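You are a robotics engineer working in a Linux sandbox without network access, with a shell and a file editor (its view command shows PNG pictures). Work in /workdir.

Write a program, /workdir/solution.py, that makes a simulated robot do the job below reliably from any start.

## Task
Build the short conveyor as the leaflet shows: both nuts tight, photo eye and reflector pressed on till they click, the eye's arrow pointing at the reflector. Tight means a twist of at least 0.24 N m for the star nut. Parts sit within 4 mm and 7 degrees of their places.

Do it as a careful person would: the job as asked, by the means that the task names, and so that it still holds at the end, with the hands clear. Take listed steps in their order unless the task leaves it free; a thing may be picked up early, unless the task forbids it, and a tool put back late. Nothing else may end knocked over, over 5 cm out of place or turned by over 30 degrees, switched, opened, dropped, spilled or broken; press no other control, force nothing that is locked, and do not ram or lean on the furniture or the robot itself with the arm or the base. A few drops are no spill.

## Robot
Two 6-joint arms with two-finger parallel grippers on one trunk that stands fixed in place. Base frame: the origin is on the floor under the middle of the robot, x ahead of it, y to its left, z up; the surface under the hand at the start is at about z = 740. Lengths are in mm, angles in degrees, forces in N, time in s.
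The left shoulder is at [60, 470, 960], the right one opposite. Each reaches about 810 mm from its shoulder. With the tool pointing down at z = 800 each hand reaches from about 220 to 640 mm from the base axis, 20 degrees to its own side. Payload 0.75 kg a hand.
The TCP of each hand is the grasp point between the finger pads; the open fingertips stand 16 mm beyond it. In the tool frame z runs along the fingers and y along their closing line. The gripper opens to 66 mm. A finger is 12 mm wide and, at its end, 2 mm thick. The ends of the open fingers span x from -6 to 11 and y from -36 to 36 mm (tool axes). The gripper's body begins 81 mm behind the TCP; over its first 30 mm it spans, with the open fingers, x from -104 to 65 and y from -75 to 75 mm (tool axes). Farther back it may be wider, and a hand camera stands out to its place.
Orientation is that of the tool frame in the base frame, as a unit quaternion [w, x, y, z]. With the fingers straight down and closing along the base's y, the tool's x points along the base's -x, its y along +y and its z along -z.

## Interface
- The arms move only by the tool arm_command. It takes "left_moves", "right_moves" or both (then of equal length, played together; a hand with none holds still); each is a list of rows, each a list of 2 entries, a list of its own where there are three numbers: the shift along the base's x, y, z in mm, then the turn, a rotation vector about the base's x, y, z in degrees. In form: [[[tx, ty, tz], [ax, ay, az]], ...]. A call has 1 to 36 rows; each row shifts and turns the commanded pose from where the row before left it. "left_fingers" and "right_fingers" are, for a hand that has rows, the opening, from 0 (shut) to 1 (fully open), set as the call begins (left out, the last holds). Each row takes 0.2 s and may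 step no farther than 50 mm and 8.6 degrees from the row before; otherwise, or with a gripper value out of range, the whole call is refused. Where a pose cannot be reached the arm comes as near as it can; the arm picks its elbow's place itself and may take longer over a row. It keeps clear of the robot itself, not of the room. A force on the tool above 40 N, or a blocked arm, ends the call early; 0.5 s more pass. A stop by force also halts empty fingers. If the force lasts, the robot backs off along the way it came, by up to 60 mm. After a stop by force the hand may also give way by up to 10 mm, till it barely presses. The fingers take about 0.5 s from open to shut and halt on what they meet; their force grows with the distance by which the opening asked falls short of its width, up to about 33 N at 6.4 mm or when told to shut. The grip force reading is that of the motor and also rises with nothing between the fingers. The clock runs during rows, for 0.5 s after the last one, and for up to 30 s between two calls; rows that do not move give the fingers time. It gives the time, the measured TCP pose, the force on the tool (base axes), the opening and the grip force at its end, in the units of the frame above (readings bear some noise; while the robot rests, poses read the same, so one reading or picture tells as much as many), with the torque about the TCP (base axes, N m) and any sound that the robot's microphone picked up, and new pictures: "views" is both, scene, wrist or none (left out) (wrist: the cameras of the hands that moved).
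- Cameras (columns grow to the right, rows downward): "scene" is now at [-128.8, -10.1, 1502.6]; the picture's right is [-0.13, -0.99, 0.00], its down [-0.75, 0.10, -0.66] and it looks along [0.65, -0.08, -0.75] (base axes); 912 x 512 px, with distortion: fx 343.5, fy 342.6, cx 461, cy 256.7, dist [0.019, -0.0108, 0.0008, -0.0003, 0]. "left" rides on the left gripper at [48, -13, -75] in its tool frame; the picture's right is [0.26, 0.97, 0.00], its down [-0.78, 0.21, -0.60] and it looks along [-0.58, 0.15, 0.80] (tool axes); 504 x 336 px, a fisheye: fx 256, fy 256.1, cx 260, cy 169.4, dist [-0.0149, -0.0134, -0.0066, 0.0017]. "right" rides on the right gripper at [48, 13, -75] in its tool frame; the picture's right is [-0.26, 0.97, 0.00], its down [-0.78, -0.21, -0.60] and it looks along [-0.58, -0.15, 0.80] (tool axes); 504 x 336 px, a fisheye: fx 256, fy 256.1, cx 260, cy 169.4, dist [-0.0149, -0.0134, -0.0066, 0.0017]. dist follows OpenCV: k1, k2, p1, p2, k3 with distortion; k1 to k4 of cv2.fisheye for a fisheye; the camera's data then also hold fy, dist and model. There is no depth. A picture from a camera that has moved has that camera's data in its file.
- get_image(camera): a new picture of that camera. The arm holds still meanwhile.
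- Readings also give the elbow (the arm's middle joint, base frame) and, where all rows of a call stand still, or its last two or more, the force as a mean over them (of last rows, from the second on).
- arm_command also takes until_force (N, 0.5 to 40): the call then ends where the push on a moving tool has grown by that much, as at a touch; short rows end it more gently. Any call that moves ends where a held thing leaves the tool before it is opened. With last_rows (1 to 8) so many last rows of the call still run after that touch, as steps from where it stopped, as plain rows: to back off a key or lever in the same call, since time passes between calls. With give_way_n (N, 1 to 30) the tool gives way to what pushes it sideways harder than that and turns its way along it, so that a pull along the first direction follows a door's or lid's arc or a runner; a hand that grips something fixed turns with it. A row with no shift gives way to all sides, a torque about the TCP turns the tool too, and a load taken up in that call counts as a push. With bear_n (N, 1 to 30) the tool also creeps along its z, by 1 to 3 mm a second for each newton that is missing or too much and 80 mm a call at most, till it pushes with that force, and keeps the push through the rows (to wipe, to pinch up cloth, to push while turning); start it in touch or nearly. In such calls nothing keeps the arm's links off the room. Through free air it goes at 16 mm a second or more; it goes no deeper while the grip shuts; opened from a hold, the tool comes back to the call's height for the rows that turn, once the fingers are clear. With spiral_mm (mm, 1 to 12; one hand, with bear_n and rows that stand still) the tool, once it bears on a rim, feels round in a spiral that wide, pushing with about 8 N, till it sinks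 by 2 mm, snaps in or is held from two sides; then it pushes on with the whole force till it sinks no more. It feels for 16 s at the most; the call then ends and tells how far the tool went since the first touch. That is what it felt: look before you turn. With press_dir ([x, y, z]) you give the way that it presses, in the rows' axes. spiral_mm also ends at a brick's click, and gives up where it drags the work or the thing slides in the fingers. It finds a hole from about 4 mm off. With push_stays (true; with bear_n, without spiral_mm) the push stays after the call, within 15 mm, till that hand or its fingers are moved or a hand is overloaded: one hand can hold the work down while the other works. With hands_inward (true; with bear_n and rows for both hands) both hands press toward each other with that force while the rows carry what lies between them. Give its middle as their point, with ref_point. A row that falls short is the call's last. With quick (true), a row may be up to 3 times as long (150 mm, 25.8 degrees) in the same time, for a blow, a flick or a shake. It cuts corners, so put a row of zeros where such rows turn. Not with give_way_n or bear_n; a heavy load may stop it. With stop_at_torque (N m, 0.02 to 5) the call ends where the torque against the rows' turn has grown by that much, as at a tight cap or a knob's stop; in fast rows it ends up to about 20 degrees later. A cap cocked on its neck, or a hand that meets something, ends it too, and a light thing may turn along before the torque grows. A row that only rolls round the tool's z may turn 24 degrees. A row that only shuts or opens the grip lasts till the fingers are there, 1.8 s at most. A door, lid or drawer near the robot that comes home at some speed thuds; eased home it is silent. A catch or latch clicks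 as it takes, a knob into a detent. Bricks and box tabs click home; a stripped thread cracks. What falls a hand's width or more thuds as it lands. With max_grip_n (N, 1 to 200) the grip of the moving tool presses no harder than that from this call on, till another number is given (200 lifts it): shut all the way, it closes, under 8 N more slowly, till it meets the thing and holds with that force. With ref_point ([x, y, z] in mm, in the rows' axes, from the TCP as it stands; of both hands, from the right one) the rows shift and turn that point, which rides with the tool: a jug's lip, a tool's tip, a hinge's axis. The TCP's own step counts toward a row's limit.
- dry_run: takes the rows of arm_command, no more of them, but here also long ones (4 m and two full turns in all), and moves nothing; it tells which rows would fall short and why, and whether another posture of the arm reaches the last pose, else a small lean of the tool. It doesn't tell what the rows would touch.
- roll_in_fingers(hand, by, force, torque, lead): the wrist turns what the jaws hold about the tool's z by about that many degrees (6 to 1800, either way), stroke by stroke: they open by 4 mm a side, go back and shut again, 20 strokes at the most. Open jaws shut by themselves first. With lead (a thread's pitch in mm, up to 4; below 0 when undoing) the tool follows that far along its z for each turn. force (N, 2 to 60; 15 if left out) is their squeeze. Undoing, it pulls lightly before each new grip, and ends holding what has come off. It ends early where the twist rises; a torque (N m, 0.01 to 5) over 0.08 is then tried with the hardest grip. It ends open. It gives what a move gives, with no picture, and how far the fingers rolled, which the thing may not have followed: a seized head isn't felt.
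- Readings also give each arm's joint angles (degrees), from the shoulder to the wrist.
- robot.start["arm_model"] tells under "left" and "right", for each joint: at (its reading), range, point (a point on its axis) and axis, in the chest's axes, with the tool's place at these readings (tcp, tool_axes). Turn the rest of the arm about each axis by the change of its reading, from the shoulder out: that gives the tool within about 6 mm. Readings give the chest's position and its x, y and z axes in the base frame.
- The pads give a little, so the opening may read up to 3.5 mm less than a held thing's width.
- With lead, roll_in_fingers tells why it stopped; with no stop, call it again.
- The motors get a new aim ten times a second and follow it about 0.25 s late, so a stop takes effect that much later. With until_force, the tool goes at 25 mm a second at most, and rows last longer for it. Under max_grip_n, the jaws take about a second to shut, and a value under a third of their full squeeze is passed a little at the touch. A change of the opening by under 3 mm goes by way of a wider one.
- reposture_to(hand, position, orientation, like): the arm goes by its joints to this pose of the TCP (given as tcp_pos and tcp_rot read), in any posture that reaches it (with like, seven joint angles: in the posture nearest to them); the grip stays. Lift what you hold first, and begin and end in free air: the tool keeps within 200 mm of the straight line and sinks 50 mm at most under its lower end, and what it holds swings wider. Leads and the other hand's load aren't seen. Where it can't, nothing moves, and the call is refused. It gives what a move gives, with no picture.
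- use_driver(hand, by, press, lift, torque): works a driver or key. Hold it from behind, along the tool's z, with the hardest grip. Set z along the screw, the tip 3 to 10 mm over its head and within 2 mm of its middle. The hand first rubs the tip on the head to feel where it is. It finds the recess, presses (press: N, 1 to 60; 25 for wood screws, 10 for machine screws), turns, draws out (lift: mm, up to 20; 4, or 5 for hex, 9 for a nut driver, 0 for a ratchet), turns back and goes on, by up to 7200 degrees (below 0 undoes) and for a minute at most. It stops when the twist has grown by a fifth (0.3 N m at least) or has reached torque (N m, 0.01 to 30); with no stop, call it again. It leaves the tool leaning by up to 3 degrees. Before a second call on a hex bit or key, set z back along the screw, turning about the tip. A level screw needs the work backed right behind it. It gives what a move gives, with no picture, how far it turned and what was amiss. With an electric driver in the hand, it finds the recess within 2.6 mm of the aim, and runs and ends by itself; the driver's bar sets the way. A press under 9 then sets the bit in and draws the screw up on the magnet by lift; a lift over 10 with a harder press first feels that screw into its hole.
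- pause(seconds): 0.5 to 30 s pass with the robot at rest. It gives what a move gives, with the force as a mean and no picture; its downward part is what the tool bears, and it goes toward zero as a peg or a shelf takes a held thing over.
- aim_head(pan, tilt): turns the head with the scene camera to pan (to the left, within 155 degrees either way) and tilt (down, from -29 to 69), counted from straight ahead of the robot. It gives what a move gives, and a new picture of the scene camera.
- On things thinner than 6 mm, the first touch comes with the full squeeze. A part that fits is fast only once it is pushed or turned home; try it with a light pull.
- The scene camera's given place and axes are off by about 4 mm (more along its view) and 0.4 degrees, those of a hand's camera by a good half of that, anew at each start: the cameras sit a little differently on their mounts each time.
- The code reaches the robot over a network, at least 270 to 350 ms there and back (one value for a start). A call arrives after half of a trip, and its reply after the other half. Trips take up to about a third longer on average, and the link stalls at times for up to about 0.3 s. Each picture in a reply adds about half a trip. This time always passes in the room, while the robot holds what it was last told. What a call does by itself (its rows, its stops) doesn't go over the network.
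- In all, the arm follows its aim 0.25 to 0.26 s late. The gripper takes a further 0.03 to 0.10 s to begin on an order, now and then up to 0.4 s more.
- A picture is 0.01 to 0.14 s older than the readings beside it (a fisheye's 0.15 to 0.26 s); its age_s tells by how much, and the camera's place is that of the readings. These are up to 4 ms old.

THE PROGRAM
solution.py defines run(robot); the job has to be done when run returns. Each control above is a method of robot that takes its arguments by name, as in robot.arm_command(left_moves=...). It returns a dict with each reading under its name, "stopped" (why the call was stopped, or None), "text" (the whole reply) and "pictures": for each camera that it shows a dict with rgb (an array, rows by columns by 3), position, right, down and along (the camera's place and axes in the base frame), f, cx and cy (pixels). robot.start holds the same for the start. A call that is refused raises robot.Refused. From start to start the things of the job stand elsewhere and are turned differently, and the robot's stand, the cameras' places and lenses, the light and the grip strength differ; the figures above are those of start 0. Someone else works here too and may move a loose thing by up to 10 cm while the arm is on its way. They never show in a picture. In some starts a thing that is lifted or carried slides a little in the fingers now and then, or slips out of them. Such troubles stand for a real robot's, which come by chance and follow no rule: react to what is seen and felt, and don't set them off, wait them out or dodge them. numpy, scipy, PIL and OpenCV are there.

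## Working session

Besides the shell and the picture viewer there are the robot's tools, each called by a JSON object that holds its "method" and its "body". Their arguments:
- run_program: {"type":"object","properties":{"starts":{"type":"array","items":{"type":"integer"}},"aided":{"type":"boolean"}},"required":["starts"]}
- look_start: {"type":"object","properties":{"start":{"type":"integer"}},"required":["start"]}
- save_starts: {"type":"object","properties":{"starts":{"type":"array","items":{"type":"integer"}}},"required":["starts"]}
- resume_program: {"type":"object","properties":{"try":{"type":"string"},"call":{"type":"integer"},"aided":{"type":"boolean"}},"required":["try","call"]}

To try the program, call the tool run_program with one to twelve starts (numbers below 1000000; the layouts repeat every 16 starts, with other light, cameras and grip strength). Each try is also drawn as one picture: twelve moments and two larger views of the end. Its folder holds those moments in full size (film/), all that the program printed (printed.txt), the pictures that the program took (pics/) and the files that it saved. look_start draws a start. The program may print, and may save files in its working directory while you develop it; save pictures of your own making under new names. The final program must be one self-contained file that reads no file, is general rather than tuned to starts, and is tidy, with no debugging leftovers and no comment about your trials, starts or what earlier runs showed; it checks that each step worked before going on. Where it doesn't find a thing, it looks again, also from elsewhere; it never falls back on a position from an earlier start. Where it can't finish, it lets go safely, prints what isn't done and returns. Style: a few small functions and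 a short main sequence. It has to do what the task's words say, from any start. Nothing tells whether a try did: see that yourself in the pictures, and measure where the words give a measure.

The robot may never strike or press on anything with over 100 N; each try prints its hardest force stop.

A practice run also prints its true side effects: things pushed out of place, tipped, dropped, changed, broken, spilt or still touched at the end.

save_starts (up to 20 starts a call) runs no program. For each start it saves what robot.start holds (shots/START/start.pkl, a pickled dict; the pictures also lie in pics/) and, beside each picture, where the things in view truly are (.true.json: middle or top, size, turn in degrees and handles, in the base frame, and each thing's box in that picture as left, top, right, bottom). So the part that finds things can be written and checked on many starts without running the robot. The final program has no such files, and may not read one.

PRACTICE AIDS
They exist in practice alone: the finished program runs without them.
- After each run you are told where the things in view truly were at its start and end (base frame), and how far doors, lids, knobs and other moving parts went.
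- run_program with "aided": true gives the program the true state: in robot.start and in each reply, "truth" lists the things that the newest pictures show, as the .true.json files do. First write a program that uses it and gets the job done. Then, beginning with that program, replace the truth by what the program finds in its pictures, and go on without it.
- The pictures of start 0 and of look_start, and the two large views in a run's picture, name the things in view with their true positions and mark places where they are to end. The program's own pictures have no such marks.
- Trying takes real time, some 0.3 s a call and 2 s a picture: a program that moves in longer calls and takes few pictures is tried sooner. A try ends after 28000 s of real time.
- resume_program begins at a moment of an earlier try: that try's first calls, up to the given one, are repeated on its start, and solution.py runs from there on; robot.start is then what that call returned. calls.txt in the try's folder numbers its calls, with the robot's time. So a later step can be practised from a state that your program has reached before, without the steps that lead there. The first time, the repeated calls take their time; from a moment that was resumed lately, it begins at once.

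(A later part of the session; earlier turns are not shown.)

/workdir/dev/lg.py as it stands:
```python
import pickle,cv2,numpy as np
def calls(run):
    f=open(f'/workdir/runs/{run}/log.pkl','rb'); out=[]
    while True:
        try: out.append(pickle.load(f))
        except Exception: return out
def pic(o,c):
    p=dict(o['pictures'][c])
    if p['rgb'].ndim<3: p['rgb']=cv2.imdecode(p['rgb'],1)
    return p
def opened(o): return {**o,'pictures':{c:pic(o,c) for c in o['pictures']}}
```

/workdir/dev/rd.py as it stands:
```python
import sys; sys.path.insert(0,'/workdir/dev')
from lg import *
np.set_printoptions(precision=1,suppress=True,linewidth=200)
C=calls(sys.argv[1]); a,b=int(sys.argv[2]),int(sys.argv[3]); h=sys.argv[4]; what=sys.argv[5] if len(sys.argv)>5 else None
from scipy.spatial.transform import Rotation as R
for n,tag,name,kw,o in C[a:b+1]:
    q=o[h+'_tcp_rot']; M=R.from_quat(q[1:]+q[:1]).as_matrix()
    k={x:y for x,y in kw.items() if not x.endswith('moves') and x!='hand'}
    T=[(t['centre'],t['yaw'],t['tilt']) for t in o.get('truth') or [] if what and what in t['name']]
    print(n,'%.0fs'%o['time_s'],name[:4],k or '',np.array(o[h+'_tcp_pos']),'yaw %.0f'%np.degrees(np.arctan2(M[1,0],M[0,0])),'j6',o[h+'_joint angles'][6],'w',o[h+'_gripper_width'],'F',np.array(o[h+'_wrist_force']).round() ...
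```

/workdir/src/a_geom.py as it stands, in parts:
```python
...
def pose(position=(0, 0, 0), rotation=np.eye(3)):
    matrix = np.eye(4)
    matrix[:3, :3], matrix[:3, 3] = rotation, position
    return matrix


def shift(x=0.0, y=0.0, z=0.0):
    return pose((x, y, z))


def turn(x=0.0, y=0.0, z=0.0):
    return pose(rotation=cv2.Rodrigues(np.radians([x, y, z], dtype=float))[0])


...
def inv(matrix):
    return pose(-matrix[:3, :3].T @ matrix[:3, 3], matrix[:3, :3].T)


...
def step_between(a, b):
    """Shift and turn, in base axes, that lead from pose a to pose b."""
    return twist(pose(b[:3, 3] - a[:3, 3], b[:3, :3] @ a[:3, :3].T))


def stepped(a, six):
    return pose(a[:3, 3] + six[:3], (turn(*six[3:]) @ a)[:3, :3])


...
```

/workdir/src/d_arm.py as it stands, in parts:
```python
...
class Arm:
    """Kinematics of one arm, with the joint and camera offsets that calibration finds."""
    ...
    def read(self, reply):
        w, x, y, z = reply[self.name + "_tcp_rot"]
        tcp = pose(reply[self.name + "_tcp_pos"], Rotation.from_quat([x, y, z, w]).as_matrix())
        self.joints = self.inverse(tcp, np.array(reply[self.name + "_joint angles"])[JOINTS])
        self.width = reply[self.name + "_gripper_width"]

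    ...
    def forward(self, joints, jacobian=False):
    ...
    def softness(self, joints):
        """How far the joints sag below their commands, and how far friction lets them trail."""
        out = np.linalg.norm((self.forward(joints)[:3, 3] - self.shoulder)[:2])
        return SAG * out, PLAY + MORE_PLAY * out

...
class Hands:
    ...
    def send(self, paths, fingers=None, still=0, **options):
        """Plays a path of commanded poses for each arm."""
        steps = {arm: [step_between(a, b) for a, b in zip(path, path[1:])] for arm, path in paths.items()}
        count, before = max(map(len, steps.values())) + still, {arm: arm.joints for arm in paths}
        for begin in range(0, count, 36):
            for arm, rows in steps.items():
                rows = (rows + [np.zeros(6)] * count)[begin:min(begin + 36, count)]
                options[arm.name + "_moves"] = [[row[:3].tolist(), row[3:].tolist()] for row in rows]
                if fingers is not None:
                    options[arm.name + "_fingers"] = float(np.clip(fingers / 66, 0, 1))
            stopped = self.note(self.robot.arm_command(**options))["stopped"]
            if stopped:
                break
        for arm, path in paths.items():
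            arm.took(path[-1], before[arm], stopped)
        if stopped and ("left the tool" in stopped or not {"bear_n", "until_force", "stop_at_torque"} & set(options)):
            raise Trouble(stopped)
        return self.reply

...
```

```bash
cd /workdir; grep -E "^ *>screw" runs/014_start{0,1,5}/dev.txt; n=$(grep -m1 -E "^ *>screw" runs/014_start1/dev.txt | sed -E 's/.*#([0-9]+).*/\1/'); python3 dev/rd.py 014_start1 $n $((n+48)) right nut | sed -E "s/\(\[3[0-9.]+, [0-9.]+, 750.0\], [-0-9.]+, 0\),? ?//; s/arm_ //; s/'//g; s/stop_at_torque/sat/; s/right_fingers/f/; s/\.0([,\]])/\1/g" | cut -c1-160
```

```text
runs/014_start0/dev.txt:   >screw #228 t604
runs/014_start0/dev.txt:   >screw #292 t790
runs/014_start1/dev.txt:   >screw #287 t747
runs/014_start5/dev.txt:   >screw #302 t782
runs/014_start5/dev.txt:   >screw #352 t892
287 747s  [408.3 -81.1 845. ] yaw -153 j6 19.3 w 30.8 F [-2. -2.  1.] Mz 0.09 [([407.0, -78.0, 833.0], -3.0, 0), ] 
288 762s {bear_n: 6, press_dir: [0, 0, -1], spiral_mm: 3} [409.2 -80.5 843.4] yaw -153 j6 19.4 w 30.6 F [10. 10.  6.] Mz 0.0 [([407.0, -78.0, 833.0], -2.0, 0), 
289 768s {sat: 0.3} [407.3 -81.7 843.8] yaw 67 j6 160.4 w 30.6 F [-11. -11.  -5.] Mz 0.09 [([407.0, -78.0, 833.0], -142.0, 0), ] 
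290 770s {f: 0.696969696969697} [408.8 -80.2 846. ] yaw 66 j6 161.0 w 45.7 F [-9. -9. -2.] Mz -0.03 [([407.0, -78.0, 833.0], -143.0, 0), ] 
291 778s  [409.4 -82.5 835.1] yaw -56 j6 -78.7 w 45.7 F [ 4.  5. -6.] Mz -0.03 [([407.0, -78.0, 833.0], -143.0, 0), ] 
292 781s  [410.1 -81.  841.9] yaw 5 j6 -140.2 w 45.7 F [-7. -6. -4.] Mz -0.04 [([407.0, -78.0, 833.0], -143.0, 0), ] 
293 783s {f: 0.0} [410.  -81.1 842.8] yaw 6 j6 -140.4 w 30.6 F [-3. -2. -1.] Mz -0.04 [([407.0, -78.0, 833.0], -143.0, 0), ] 
294 792s {sat: 0.3} [407.3 -80.2 839.5] yaw 128 j6 98.8 w 30.2 F [-18. -20.  10.] Mz -0.04 [([407.0, -78.0, 832.0], -14.0, 0), ] 
295 794s {sat: 0.3} [408.4 -80.  839.4] yaw 67 j6 160.3 w 30.2 F [-8. -9.  9.] Mz 0.12 [([407.0, -78.0, 832.0], -75.0, 0), ] 
296 796s {f: 0.696969696969697} [406.8 -80.8 832.9] yaw 66 j6 160.5 w 45.8 F [ 0. -0.  7.] Mz 0.09 [([407.0, -78.0, 832.0], -75.0, 0), ] 
297 804s  [408.5 -82.7 840.1] yaw -56 j6 -78.9 w 45.8 F [-4. -5. -5.] Mz -0.05 [([407.0, -78.0, 832.0], -75.0, 0), ] 
298 807s  [410.9 -82.8 847.7] yaw 5 j6 -140.0 w 45.8 F [-5. -7. -1.] Mz -0.05 [([407.0, -78.0, 832.0], -75.0, 0), ] 
299 809s {f: 0.0} [410.5 -81.4 848.1] yaw 6 j6 -140.5 w 29.9 F [-11. -10.  -0.] Mz -0.04 [([407.0, -78.0, 832.0], -74.0, 0), ] 
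300 817s {sat: 0.3} [407.4 -79.6 845.7] yaw 128 j6 98.4 w 29.8 F [-7. -8. 12.] Mz 0.0 [([407.0, -78.0, 831.0], 53.0, 0), ] 
301 820s {sat: 0.3} [409.  -79.7 845.4] yaw 67 j6 159.7 w 29.8 F [ 7.  6. 14.] Mz 0.08 [([407.0, -78.0, 831.0], -8.0, 0), ] 
302 822s {f: 0.696969696969697} [408.8 -79.5 842.5] yaw 66 j6 159.8 w 45.7 F [3. 0. 5.] Mz 0.0 [([407.0, -78.0, 831.0], -8.0, 0), ] 
303 829s  [411.1 -81.2 831.6] yaw -128 j6 -7.2 w 49.3 F [ 2.  2. -1.] Mz -0.62 [([409.0, -79.0, 831.0], -7.0, 0), ] 
304 831s  [411.8 -77.4 882.7] yaw -125 j6 -9.3 w 46.5 F [ 0.  1. -9.] Mz 0.04 [([409.0, -79.0, 831.0], -7.0, 0), ] 
305 834s  [ 471.2 -236.5  884.8] yaw -151 j6 -1.5 w 46.5 F [16.  9. -2.] Mz -0.03 [([409.0, -79.0, 831.0], -7.0, 0), ] 
306 836s  [ 470.9 -240.4  810. ] yaw -152 j6 -1.4 w 46.5 F [-2. -1.  4.] Mz 0.03 [([409.0, -79.0, 831.0], -7.0, 0), ] 
307 837s {views: wrist} [ 470.5 -240.5  808.4] yaw -152 j6 -1.4 w 46.5 F [-6. -3.  4.] Mz -0.05 [([409.0, -79.0, 831.0], -7.0, 0), ] 
```

```bash
cd /workdir/dev && cat > t32.py <<'E'
from sol import *
def tcp(o,h):
    w,x,y,z=o[h+'_tcp_rot']; return pose(o[h+'_tcp_pos'],Rotation.from_quat([x,y,z,w]).as_matrix())
for run in sys.argv[1:]:
    C=calls(run); st=opened(C[0][4])
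    for h in('left','right'):
        arm=Arm(h,st); segs=[[]]; cmd=tcp(st,h); n0=[0]
        for n,tag,name,kw,o in C[1:]:
            if name!='arm_command' or h+'_moves' not in kw: continue
            if o['stopped']: cmd=tcp(o,h); segs.append([]); n0.append(n); continue
            if 'bear_n' in kw: cmd=None
            if cmd is None: continue
            for s,t in kw[h+'_moves']: cmd=stepped(cmd,np.r_[s,t])
            arm.read(o); segs[-1].append((cmd,arm.joints))
        for S,n in zip(segs,n0):
            if len(S)<25: continue
            Ji=[np.linalg.inv(arm.forward(q,True)[1]) for c,q in S]; F=[arm.forward(q) for c,q in S]
            def leads(x): return np.array([j@step_between(f,shift(*x[:3])@c@turn(*x[3:6])) for (c,q),j,f in zip(S,Ji,F)])
            sag=np.array([arm.softness(q)[0] for c,q in S]); play=np.array([arm.softness(q)[1] for c,q in S])
            x=least_squares(lambda x:((leads(x)+sag)/play).ravel(),np.zeros(6),loss='soft_l1').x
            L=leads(x)+sag; print(run,h,n,len(S),'d',x.round(1),'mean',L.mean(0).round(2),'sd',L.std(0).round(2))
E
python3 t32.py 012_start0 014_start1 014_start5
```

```text
012_start0 left 0 109 d [-2.9  0.  10.2  1.2 -0.8 -0.1] mean [ 0.02  0.88 -0.15 -0.02  0.09 -0.06] sd [0.26 1.08 0.64 0.28 0.39 0.49]
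012_start0 left 217 109 d [ 4.3 -4.5 15.  -1.1 -0.9 -0.7] mean [-0.05  0.6  -0.11  0.01 -0.01 -0.02] sd [0.18 1.16 0.52 0.32 0.31 0.27]
012_start0 left 335 38 d [ 0.9 -5.4 11.8 -1.  -1.5  0.3] mean [-0.    0.75 -0.17 -0.04 -0.02 -0.  ] sd [0.13 1.21 0.5  0.15 0.36 0.29]
012_start0 right 0 147 d [ 1.8 -0.3  7.5 -0.7 -0.9 -0.1] mean [ 0.04  0.98 -0.14  0.07  0.02  0.01] sd [0.35 1.07 0.54 0.32 0.36 0.45]
014_start1 left 0 76 d [-1.3 -0.6  8.1  0.7 -0.5  0.1] mean [ 0.05  0.94 -0.13 -0.05  0.01 -0.07] sd [0.32 1.15 0.61 0.23 0.34 0.46]
014_start1 left 177 29 d [ 2.7 -4.  14.7  1.1 -1.3 -0.8] mean [-0.    1.02  0.09 -0.    0.06  0.02] sd [0.17 1.12 0.6  0.17 0.37 0.24]
014_start1 right 0 75 d [ 1.3 -2.8  9.  -1.1 -0.6  0.1] mean [ 0.02  1.35 -0.21  0.05 -0.08  0.06] sd [0.37 0.99 0.45 0.29 0.3  0.41]
014_start1 right 178 32 d [ 1.7  4.4  9.2 -1.2 -0.4  0. ] mean [-0.    0.77 -0.   -0.   -0.   -0.  ] sd [0.16 1.22 0.48 0.13 0.33 0.28]
014_start1 right 222 30 d [ 5.3  3.4 12.3 -1.6 -1.3  0.6] mean [-0.01  0.96 -0.1  -0.02 -0.02  0.  ] sd [0.16 1.15 0.41 0.12 0.34 0.2 ]
014_start5 left 0 81 d [-1.4 -0.3  8.4  0.7 -0.9  0.1] mean [ 0.02  0.74 -0.12  0.    0.06 -0.01] sd [0.32 1.18 0.56 0.28 0.38 0.42]
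014_start5 left 183 33 d [ 2.9 -4.4 13.   0.9 -1.1 -0.5] mean [ 0.02  0.87 -0.13 -0.01 -0.05  0.02] sd [0.17 1.28 0.54 0.21 0.35 0.32]
014_start5 left 274 25 d [ 2.8 -3.3 13.2  1.2 -1.2 -0.1] mean [ 0.02  0.68 -0.1  -0.02 -0.02 -0.02] sd [0.13 1.11 0.52 0.12 0.31 0.17]
014_start5 right 0 73 d [ 1.1 -0.6  8.7 -1.  -0.7  0.1] mean [ 0.03  1.02 -0.16  0.01  0.03  0.04] sd [0.35 0.98 0.59 0.32 0.36 0.37]
014_start5 right 184 36 d [ 1.   5.1  9.  -1.1 -0.4  0.1] mean [ 0.01  0.8  -0.06 -0.02  0.01  0.02] sd [0.17 1.16 0.43 0.22 0.26 0.25]
014_start5 right 225 27 d [ 5.   4.4 10.1 -1.1 -1.1  0.4] mean [-0.02  0.99 -0.16 -0.01 -0.    0.01] sd [0.18 0.91 0.4  0.19 0.32 0.24]
```

```bash
cd /workdir && ls && wc -l src/* && cat src/a_geom.py src/b_shapes.py
```

```text
dev
mk.sh
pics
runs
shots
solution.py
src
start0
   80 src/a_geom.py
  217 src/b_shapes.py
  223 src/c_view.py
  186 src/d_arm.py
   85 src/e_bench.py
  206 src/f_plan.py
   58 src/g_calib.py
  359 src/h_job.py
   13 src/z_main.py
 1427 total
"""Builds the short conveyor of the leaflet with two arms.

The scene camera finds the parts; the hand cameras fit edge models to them for grasping and fitting.
Lengths are in mm and angles in degrees; a pose is a 4 x 4 matrix in the base frame.
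"""
import collections
import dataclasses
import functools
import itertools

import cv2
import numpy as np
from scipy.optimize import least_squares
from scipy.spatial import ConvexHull
from scipy.spatial.transform import Rotation

BENCH = 740.0


# ---------------------------------------------------------------- poses

def pose(position=(0, 0, 0), rotation=np.eye(3)):
    matrix = np.eye(4)
    matrix[:3, :3], matrix[:3, 3] = rotation, position
    return matrix


def shift(x=0.0, y=0.0, z=0.0):
    return pose((x, y, z))


def turn(x=0.0, y=0.0, z=0.0):
    return pose(rotation=cv2.Rodrigues(np.radians([x, y, z], dtype=float))[0])


def from_twist(six):
    return shift(*six[:3]) @ turn(*six[3:])


def twist(matrix):
    return np.r_[matrix[:3, 3], Rotation.from_matrix(matrix[:3, :3]).as_rotvec(degrees=True)]


def inv(matrix):
    return pose(-matrix[:3, :3].T @ matrix[:3, 3], matrix[:3, :3].T)


def apply(matrix, points):
    return np.asarray(points, float) @ matrix[:3, :3].T + matrix[:3, 3]


def step_between(a, b):
    """Shift and turn, in base axes, that lead from pose a to pose b."""
    return twist(pose(b[:3, 3] - a[:3, 3], b[:3, :3] @ a[:3, :3].T))


def stepped(a, six):
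    return pose(a[:3, 3] + six[:3], (turn(*six[3:]) @ a)[:3, :3])


def on_bench(x, y, yaw):
    return shift(x, y, BENCH) @ turn(z=yaw)


def heading(vector):
    return np.degrees(np.arctan2(vector[1], vector[0]))


def wrap(angle):
    return (angle + 180) % 360 - 180


def unit(vectors):
    return vectors / (np.linalg.norm(vectors, axis=-1, keepdims=True) + 1e-9)


def first(pair):
    return pair[0]


# ---------------------------------------------------------------- shapes

AMPLE = 20.0  # a gap that needs no closer measure


def box(x0, x1, y0, y1, z0, z1):
    return np.array(list(itertools.product((x0, x1), (y0, y1), (z0, z1))), float)


def post(x, y, radius, z0, z1, sides=12):
    angles = np.arange(sides) * 2 * np.pi / sides
    return np.array([(x + radius * np.cos(a), y + radius * np.sin(a), z) for z in (z0, z1) for a in angles])


def drum(radius, half_length, sides=24):
    return post(0, 0, radius, -half_length, half_length, sides)[:, [0, 2, 1]]


class Shape:
    """A union of convex solids, with points spread along its edges.

    Edges whose faces meet at a cosine over `crease` count only where they form the outline.
    Marks are polygons drawn on its faces.
    """

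    def __init__(self, solids, step=2.0, crease=0.8, lowest=-1e9, marks=()):
        def spread(a, b, left, right):
            count = max(1, round(np.linalg.norm(b - a) / step))
            return [(a + (b - a) * (n + 0.5) / count, unit(b - a), left, right) for n in range(count)]

        self.solids, self.planes, rows = solids, [], []
        for corners in solids:
            hull = ConvexHull(corners)
            self.planes.append(np.unique(hull.equations.round(5), axis=0))
            for face, neighbours in enumerate(hull.neighbors):
                for k, other in enumerate(neighbours):
                    normals = hull.equations[[face, other], :3]
                    if face < other and normals[0] @ normals[1] < 0.9999:
                        rows += spread(*corners[np.delete(hull.simplices[face], k)], *normals)
        self.faces, self.starts = np.vstack(self.planes), np.cumsum([0] + [len(p) for p in self.planes[:-1]])
        points, along, left, right = np.array(rows).transpose(1, 0, 2)
        out, one, two = (self.distance(points + 0.2 * (a * left + b * right)) < 0
                         for a, b in ((1, 1), (1, -1), (-1, 1)))
        keep = (out == (one ^ two)) & ~(out & one & two) & (points[:, 2] > lowest)
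        rows = list(itertools.compress(rows, keep))
        for mark in marks:
            for a, b in zip(mark, np.roll(mark, 1, 0)):
                rows += spread(a, b, np.ones(3), -np.ones(3))
        self.points, self.along, self.left, self.right = np.array(rows).transpose(1, 0, 2)
        self.sharp = (self.left * self.right).sum(1) < crease
        self.corners = np.vstack(solids)
        self.bounds = self.corners.min(0), self.corners.max(0)
        self.radius = np.linalg.norm(self.corners, axis=1).max()

    def distance(self, points):
        return np.maximum.reduceat(self.faces[:, :3] @ points.T + self.faces[:, 3:], self.starts).min(0)

    def nearest(self, points):
        near = ((points > self.bounds[0] - AMPLE) & (points < self.bounds[1] + AMPLE)).all(1)
        return self.distance(points[near]).min(initial=AMPLE)

    def hides(self, eye, points, margin=-0.05):
        length = np.linalg.norm(points - eye, axis=1)
        rays, hidden = (points - eye) / length[:, None], np.zeros(len(points), bool)
        for planes in self.planes:
            slope = rays @ planes[:, :3].T + 1e-12
            reach = (margin - planes[:, :3] @ eye - planes[:, 3]) / slope
            enter, leave = np.where(slope < 0, reach, 0).max(1), np.where(slope > 0, reach, 1e9).min(1)
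            hidden |= (enter < leave) & (enter < length - 0.6)
        return hidden


def gap(body, others):
    """The room between a body, which is a shape with its pose, and other bodies."""
    (shape, place), least = body, AMPLE
    for other, there in others:
        relative = inv(there) @ place
        if np.linalg.norm(relative[:3, 3]) < shape.radius + other.radius:
            least = min(least, other.nearest(apply(relative, shape.points)),
                        shape.nearest(apply(inv(relative), other.points)))
    return least


SLOTS, STOP_SLOT, RAIL, POST = (-114, -38, 38, 114), 156.2, 82, (114, 108)


def frame_solids():
    """The frame's x runs from the blue end to the pick end; its z counts from the bench."""
    side, x = [box(-175, 175, 86.6, 92, 0, 50)], -175
    for middle, half, floor in [(slot, 5.7, 34) for slot in SLOTS] + [(STOP_SLOT, 4.9, 24)]:
        side += [box(x, middle - half, 72, 92, 0, 50), box(middle - half, middle + half, 72, 92, 0, floor)]
        x = middle + half
    side += [box(x, 175, 72, 92, 0, 50), box(105, 123, 100, 116, 29, 66), box(108.5, 119.5, 105.4, 110.6, 66, 76),
             post(0, RAIL, 3.8, 50, 84, 8), post(-76, RAIL, 3, 50, 60, 8), post(76, RAIL, 3, 50, 60, 8)]
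    across = [box(-174.3, -148.4, -72, 72, 29, 57), box(120, 160, -72, 72, 2, 11), box(-169, -132, -72, 72, 2, 12)]
    return across + side + [solid * (1, -1, 1) for solid in side]


def nut_solids():
    outline = [(sx * x, sy * y) for x, y in ((0.9, 17), (3.3, 15.4), (6.6, 11.4)) for sx in (1, -1) for sy in (1, -1)]
    lobes = np.array([(x, y, z) for x, y in outline for z in (9.4, 19.6)])
    return [apply(turn(z=angle), lobes) for angle in (0, 60, 120)] + [post(0, 0, 7, 0, 9.4)]


def fingers(opening, *sections):
    """Both fingers in the tool frame, from the tip back through the sections."""
    finger = np.vstack([box(-0.2, 9.8, 0, 2, 16, 16), *sections]) + (0, opening / 2, 0)
    return [finger, finger * (1, -1, 1)]


def fingertips(opening):
    section = [(-14.9, 4, -25), (21.6, 4, -25), (-17, 19.8, -25), (17.6, 19.8, -25)]
    return Shape(fingers(opening, section), crease=-2, lowest=-22)


@functools.cache
def jaws(opening):
    sections = box(-6, 6, 0, 2, 16, 16), box(-19, 24, 4, 23, -32, -32), box(-27, 31, 6, 26, -81, -52)
    return Shape(fingers(opening, *sections), step=6)


@functools.cache
def hand(opening):
    body = [box(-35, 35, -75, 75, -140, -81), box(-104, 65, -28, 28, -140, -81), box(38, 58, -26, 26, -90, -69)]
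    return Shape(jaws(opening).solids + body, step=6)


TRUNK_FRONT, TRUNK_TOP = 180, 830
SHOULDERS = [post(60, y, radius, TRUNK_TOP, top) for y in (-470, 470) for radius, top in ((135, 842), (85, 1000))]
TRUNK = Shape([box(-100, TRUNK_FRONT, -560, 560, 790, TRUNK_TOP), *SHOULDERS], step=25)


# ---------------------------------------------------------------- the kinds of parts

DOWN = turn(y=180)  # the tool pointing down, its camera looking along x
LEANS = (0, 10, 20, 30, 42, 55)
HALF_TURNS = np.array([turn(), turn(z=180)])
Grip = collections.namedtuple("Grip", "pick hold width opening cost")


def grips(at, width, yaws=(0,), leans=LEANS, aside=0, skews=(0,)):
    """Tool poses in a part's frame, with the middle of the pads at a point or so far aside of it.

    A skewed pick turns the part as the fingers shut, so the hold differs from it.
    """
    found = []
    for yaw, lean, skew in itertools.product(yaws, sorted({*leans, *(-lean for lean in leans)}), skews):
        pads, tool = shift(*at) @ turn(z=yaw) @ shift(x=-aside * np.sign(lean)), turn(y=-lean) @ DOWN @ shift(z=-9)
        found.append(Grip(pads @ turn(z=skew) @ tool, pads @ tool, width, min(width + 16 + abs(skew), 66),
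                          aside / 50 + abs(skew) / 20 + max(-lean, 0) / 15))
    return found


@dataclasses.dataclass(eq=False)
class Kind:
    name: str
    paint: str  # the colour by which it is found
    shape: Shape
    coloured: slice  # the solids that have this colour
    grips: list
    alike: list = tuple(HALF_TURNS)  # turns that leave it as it was
    tumbles: list = ()  # turns that lay it on another side
    raised: float = 0  # by what it lies on
    weight: float = 0.1  # in kg

    def patch(self):
        return Shape(self.shape.solids[self.coloured], step=50)

    def rests(self):
        turns = [turn(), *self.tumbles]
        return [shift(z=self.raised - apply(t, self.shape.corners)[:, 2].min()) @ t for t in turns]

    def tools(self, places, phase):
        """The tool poses, by turn and grip, that pick or hold it at the places."""
        own = np.array(self.alike)[:, None] @ np.array([getattr(grip, phase) for grip in self.grips])
        return places[..., None, None, :, :] @ own


@dataclasses.dataclass(eq=False)
class Thing:
    kind: Kind
    place: np.ndarray

    @property
    def body(self):
        return self.kind.shape, self.place


STOP_SOLIDS = [np.vstack([box(-10, 10, -70.7, 70.7, 2.7, 57.3), box(-7.3, 7.3, -68, 68, 0, 60)]),
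               box(-3.9, 3.9, -85, 85, 0, 24)]
ROLLER_SOLIDS = [np.vstack([drum(24, 68), drum(22, 70.5)]), drum(5, 85, 12)]
BAR_HOLES = [post(x, 0, r, z, z, 16)[:16] for x, r in ((-76, 3.3), (0, 4.5), (76, 3.3)) for z in (0, 26)]
ARROW = np.array([(-6, 5, 38), (6, 5, 38), (0, -6.5, 38)])
REFLECTOR_SOLIDS = [box(-16.8, 16.8, -3.8, 3.8, 15, 43.8), box(-14, 14, -10, 10, 0, 14)]
ROLLS = [half @ turn(y=angle) for half in HALF_TURNS for angle in (0, 12, -12, 23, -23, 30, -30, 36, -36, 42, -42, 48, -48)]
FRAME_GRIPS = [grip for x in (-130, -76, 76, 140, 166) for y in (-RAIL, RAIL)
               for grip in grips((x, y, 40), 20, (0, 180), LEANS[:4])]
FRAME_GRIPS += [grip for y in (-35, 35) for grip in grips((-161.3, y, 47), 26, (90, 270), LEANS[:5])]

FRAME = Kind("frame", "blue", Shape(frame_solids(), step=4, lowest=3), slice(1), FRAME_GRIPS, [turn()])
STOP = Kind("end stop", "yellow", Shape(STOP_SOLIDS, crease=0.5), slice(2),
            grips((0, 0, 42), 20, [90]) + grips((0, 0, 42), 20, [90], (42, 55), 50, (0, 20, -20, 35, -35)),
            tumbles=[turn(y=90)])
ROLLER = Kind("plain roller", "grey", Shape(ROLLER_SOLIDS, step=3, crease=0.5), slice(1),
              grips((0, 0, 0), 48, [90], LEANS[:5]), ROLLS, raised=5, weight=0.47)
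BRAKE = dataclasses.replace(ROLLER, name="brake roller", paint="black")
BAR = Kind("guide bar", "white", Shape([box(-175, 175, -10, 10, 0, 26)], step=3, marks=BAR_HOLES), slice(1), grips((0, 0, 15), 20), tumbles=[turn(x=90)])
NUT = Kind("star nut", "red", Shape(nut_solids(), crease=-2), slice(3), grips((0, 0, 15), 30, [90]),
           [turn(z=angle) for angle in range(0, 360, 60)])
EYE = Kind("photo eye", "teal", Shape([box(-14, 14, -10, 10, 0, 38)], marks=[ARROW]), slice(1),
           grips((0, 0, 25), 20, (0, 180)) + grips((0, 0, 25), 28, (90, 270)), [turn()], [turn(x=90), turn(y=90)])
REFLECTOR = Kind("reflector", "orange", Shape(REFLECTOR_SOLIDS), slice(1),
                 grips((0, 0, 30), 8) + grips((0, 0, 30), 34, [90]), tumbles=[turn(x=90), turn(y=90)])
KIT = [FRAME, STOP, BAR, BAR, BRAKE, ROLLER, ROLLER, ROLLER, NUT, NUT, EYE, REFLECTOR]
```

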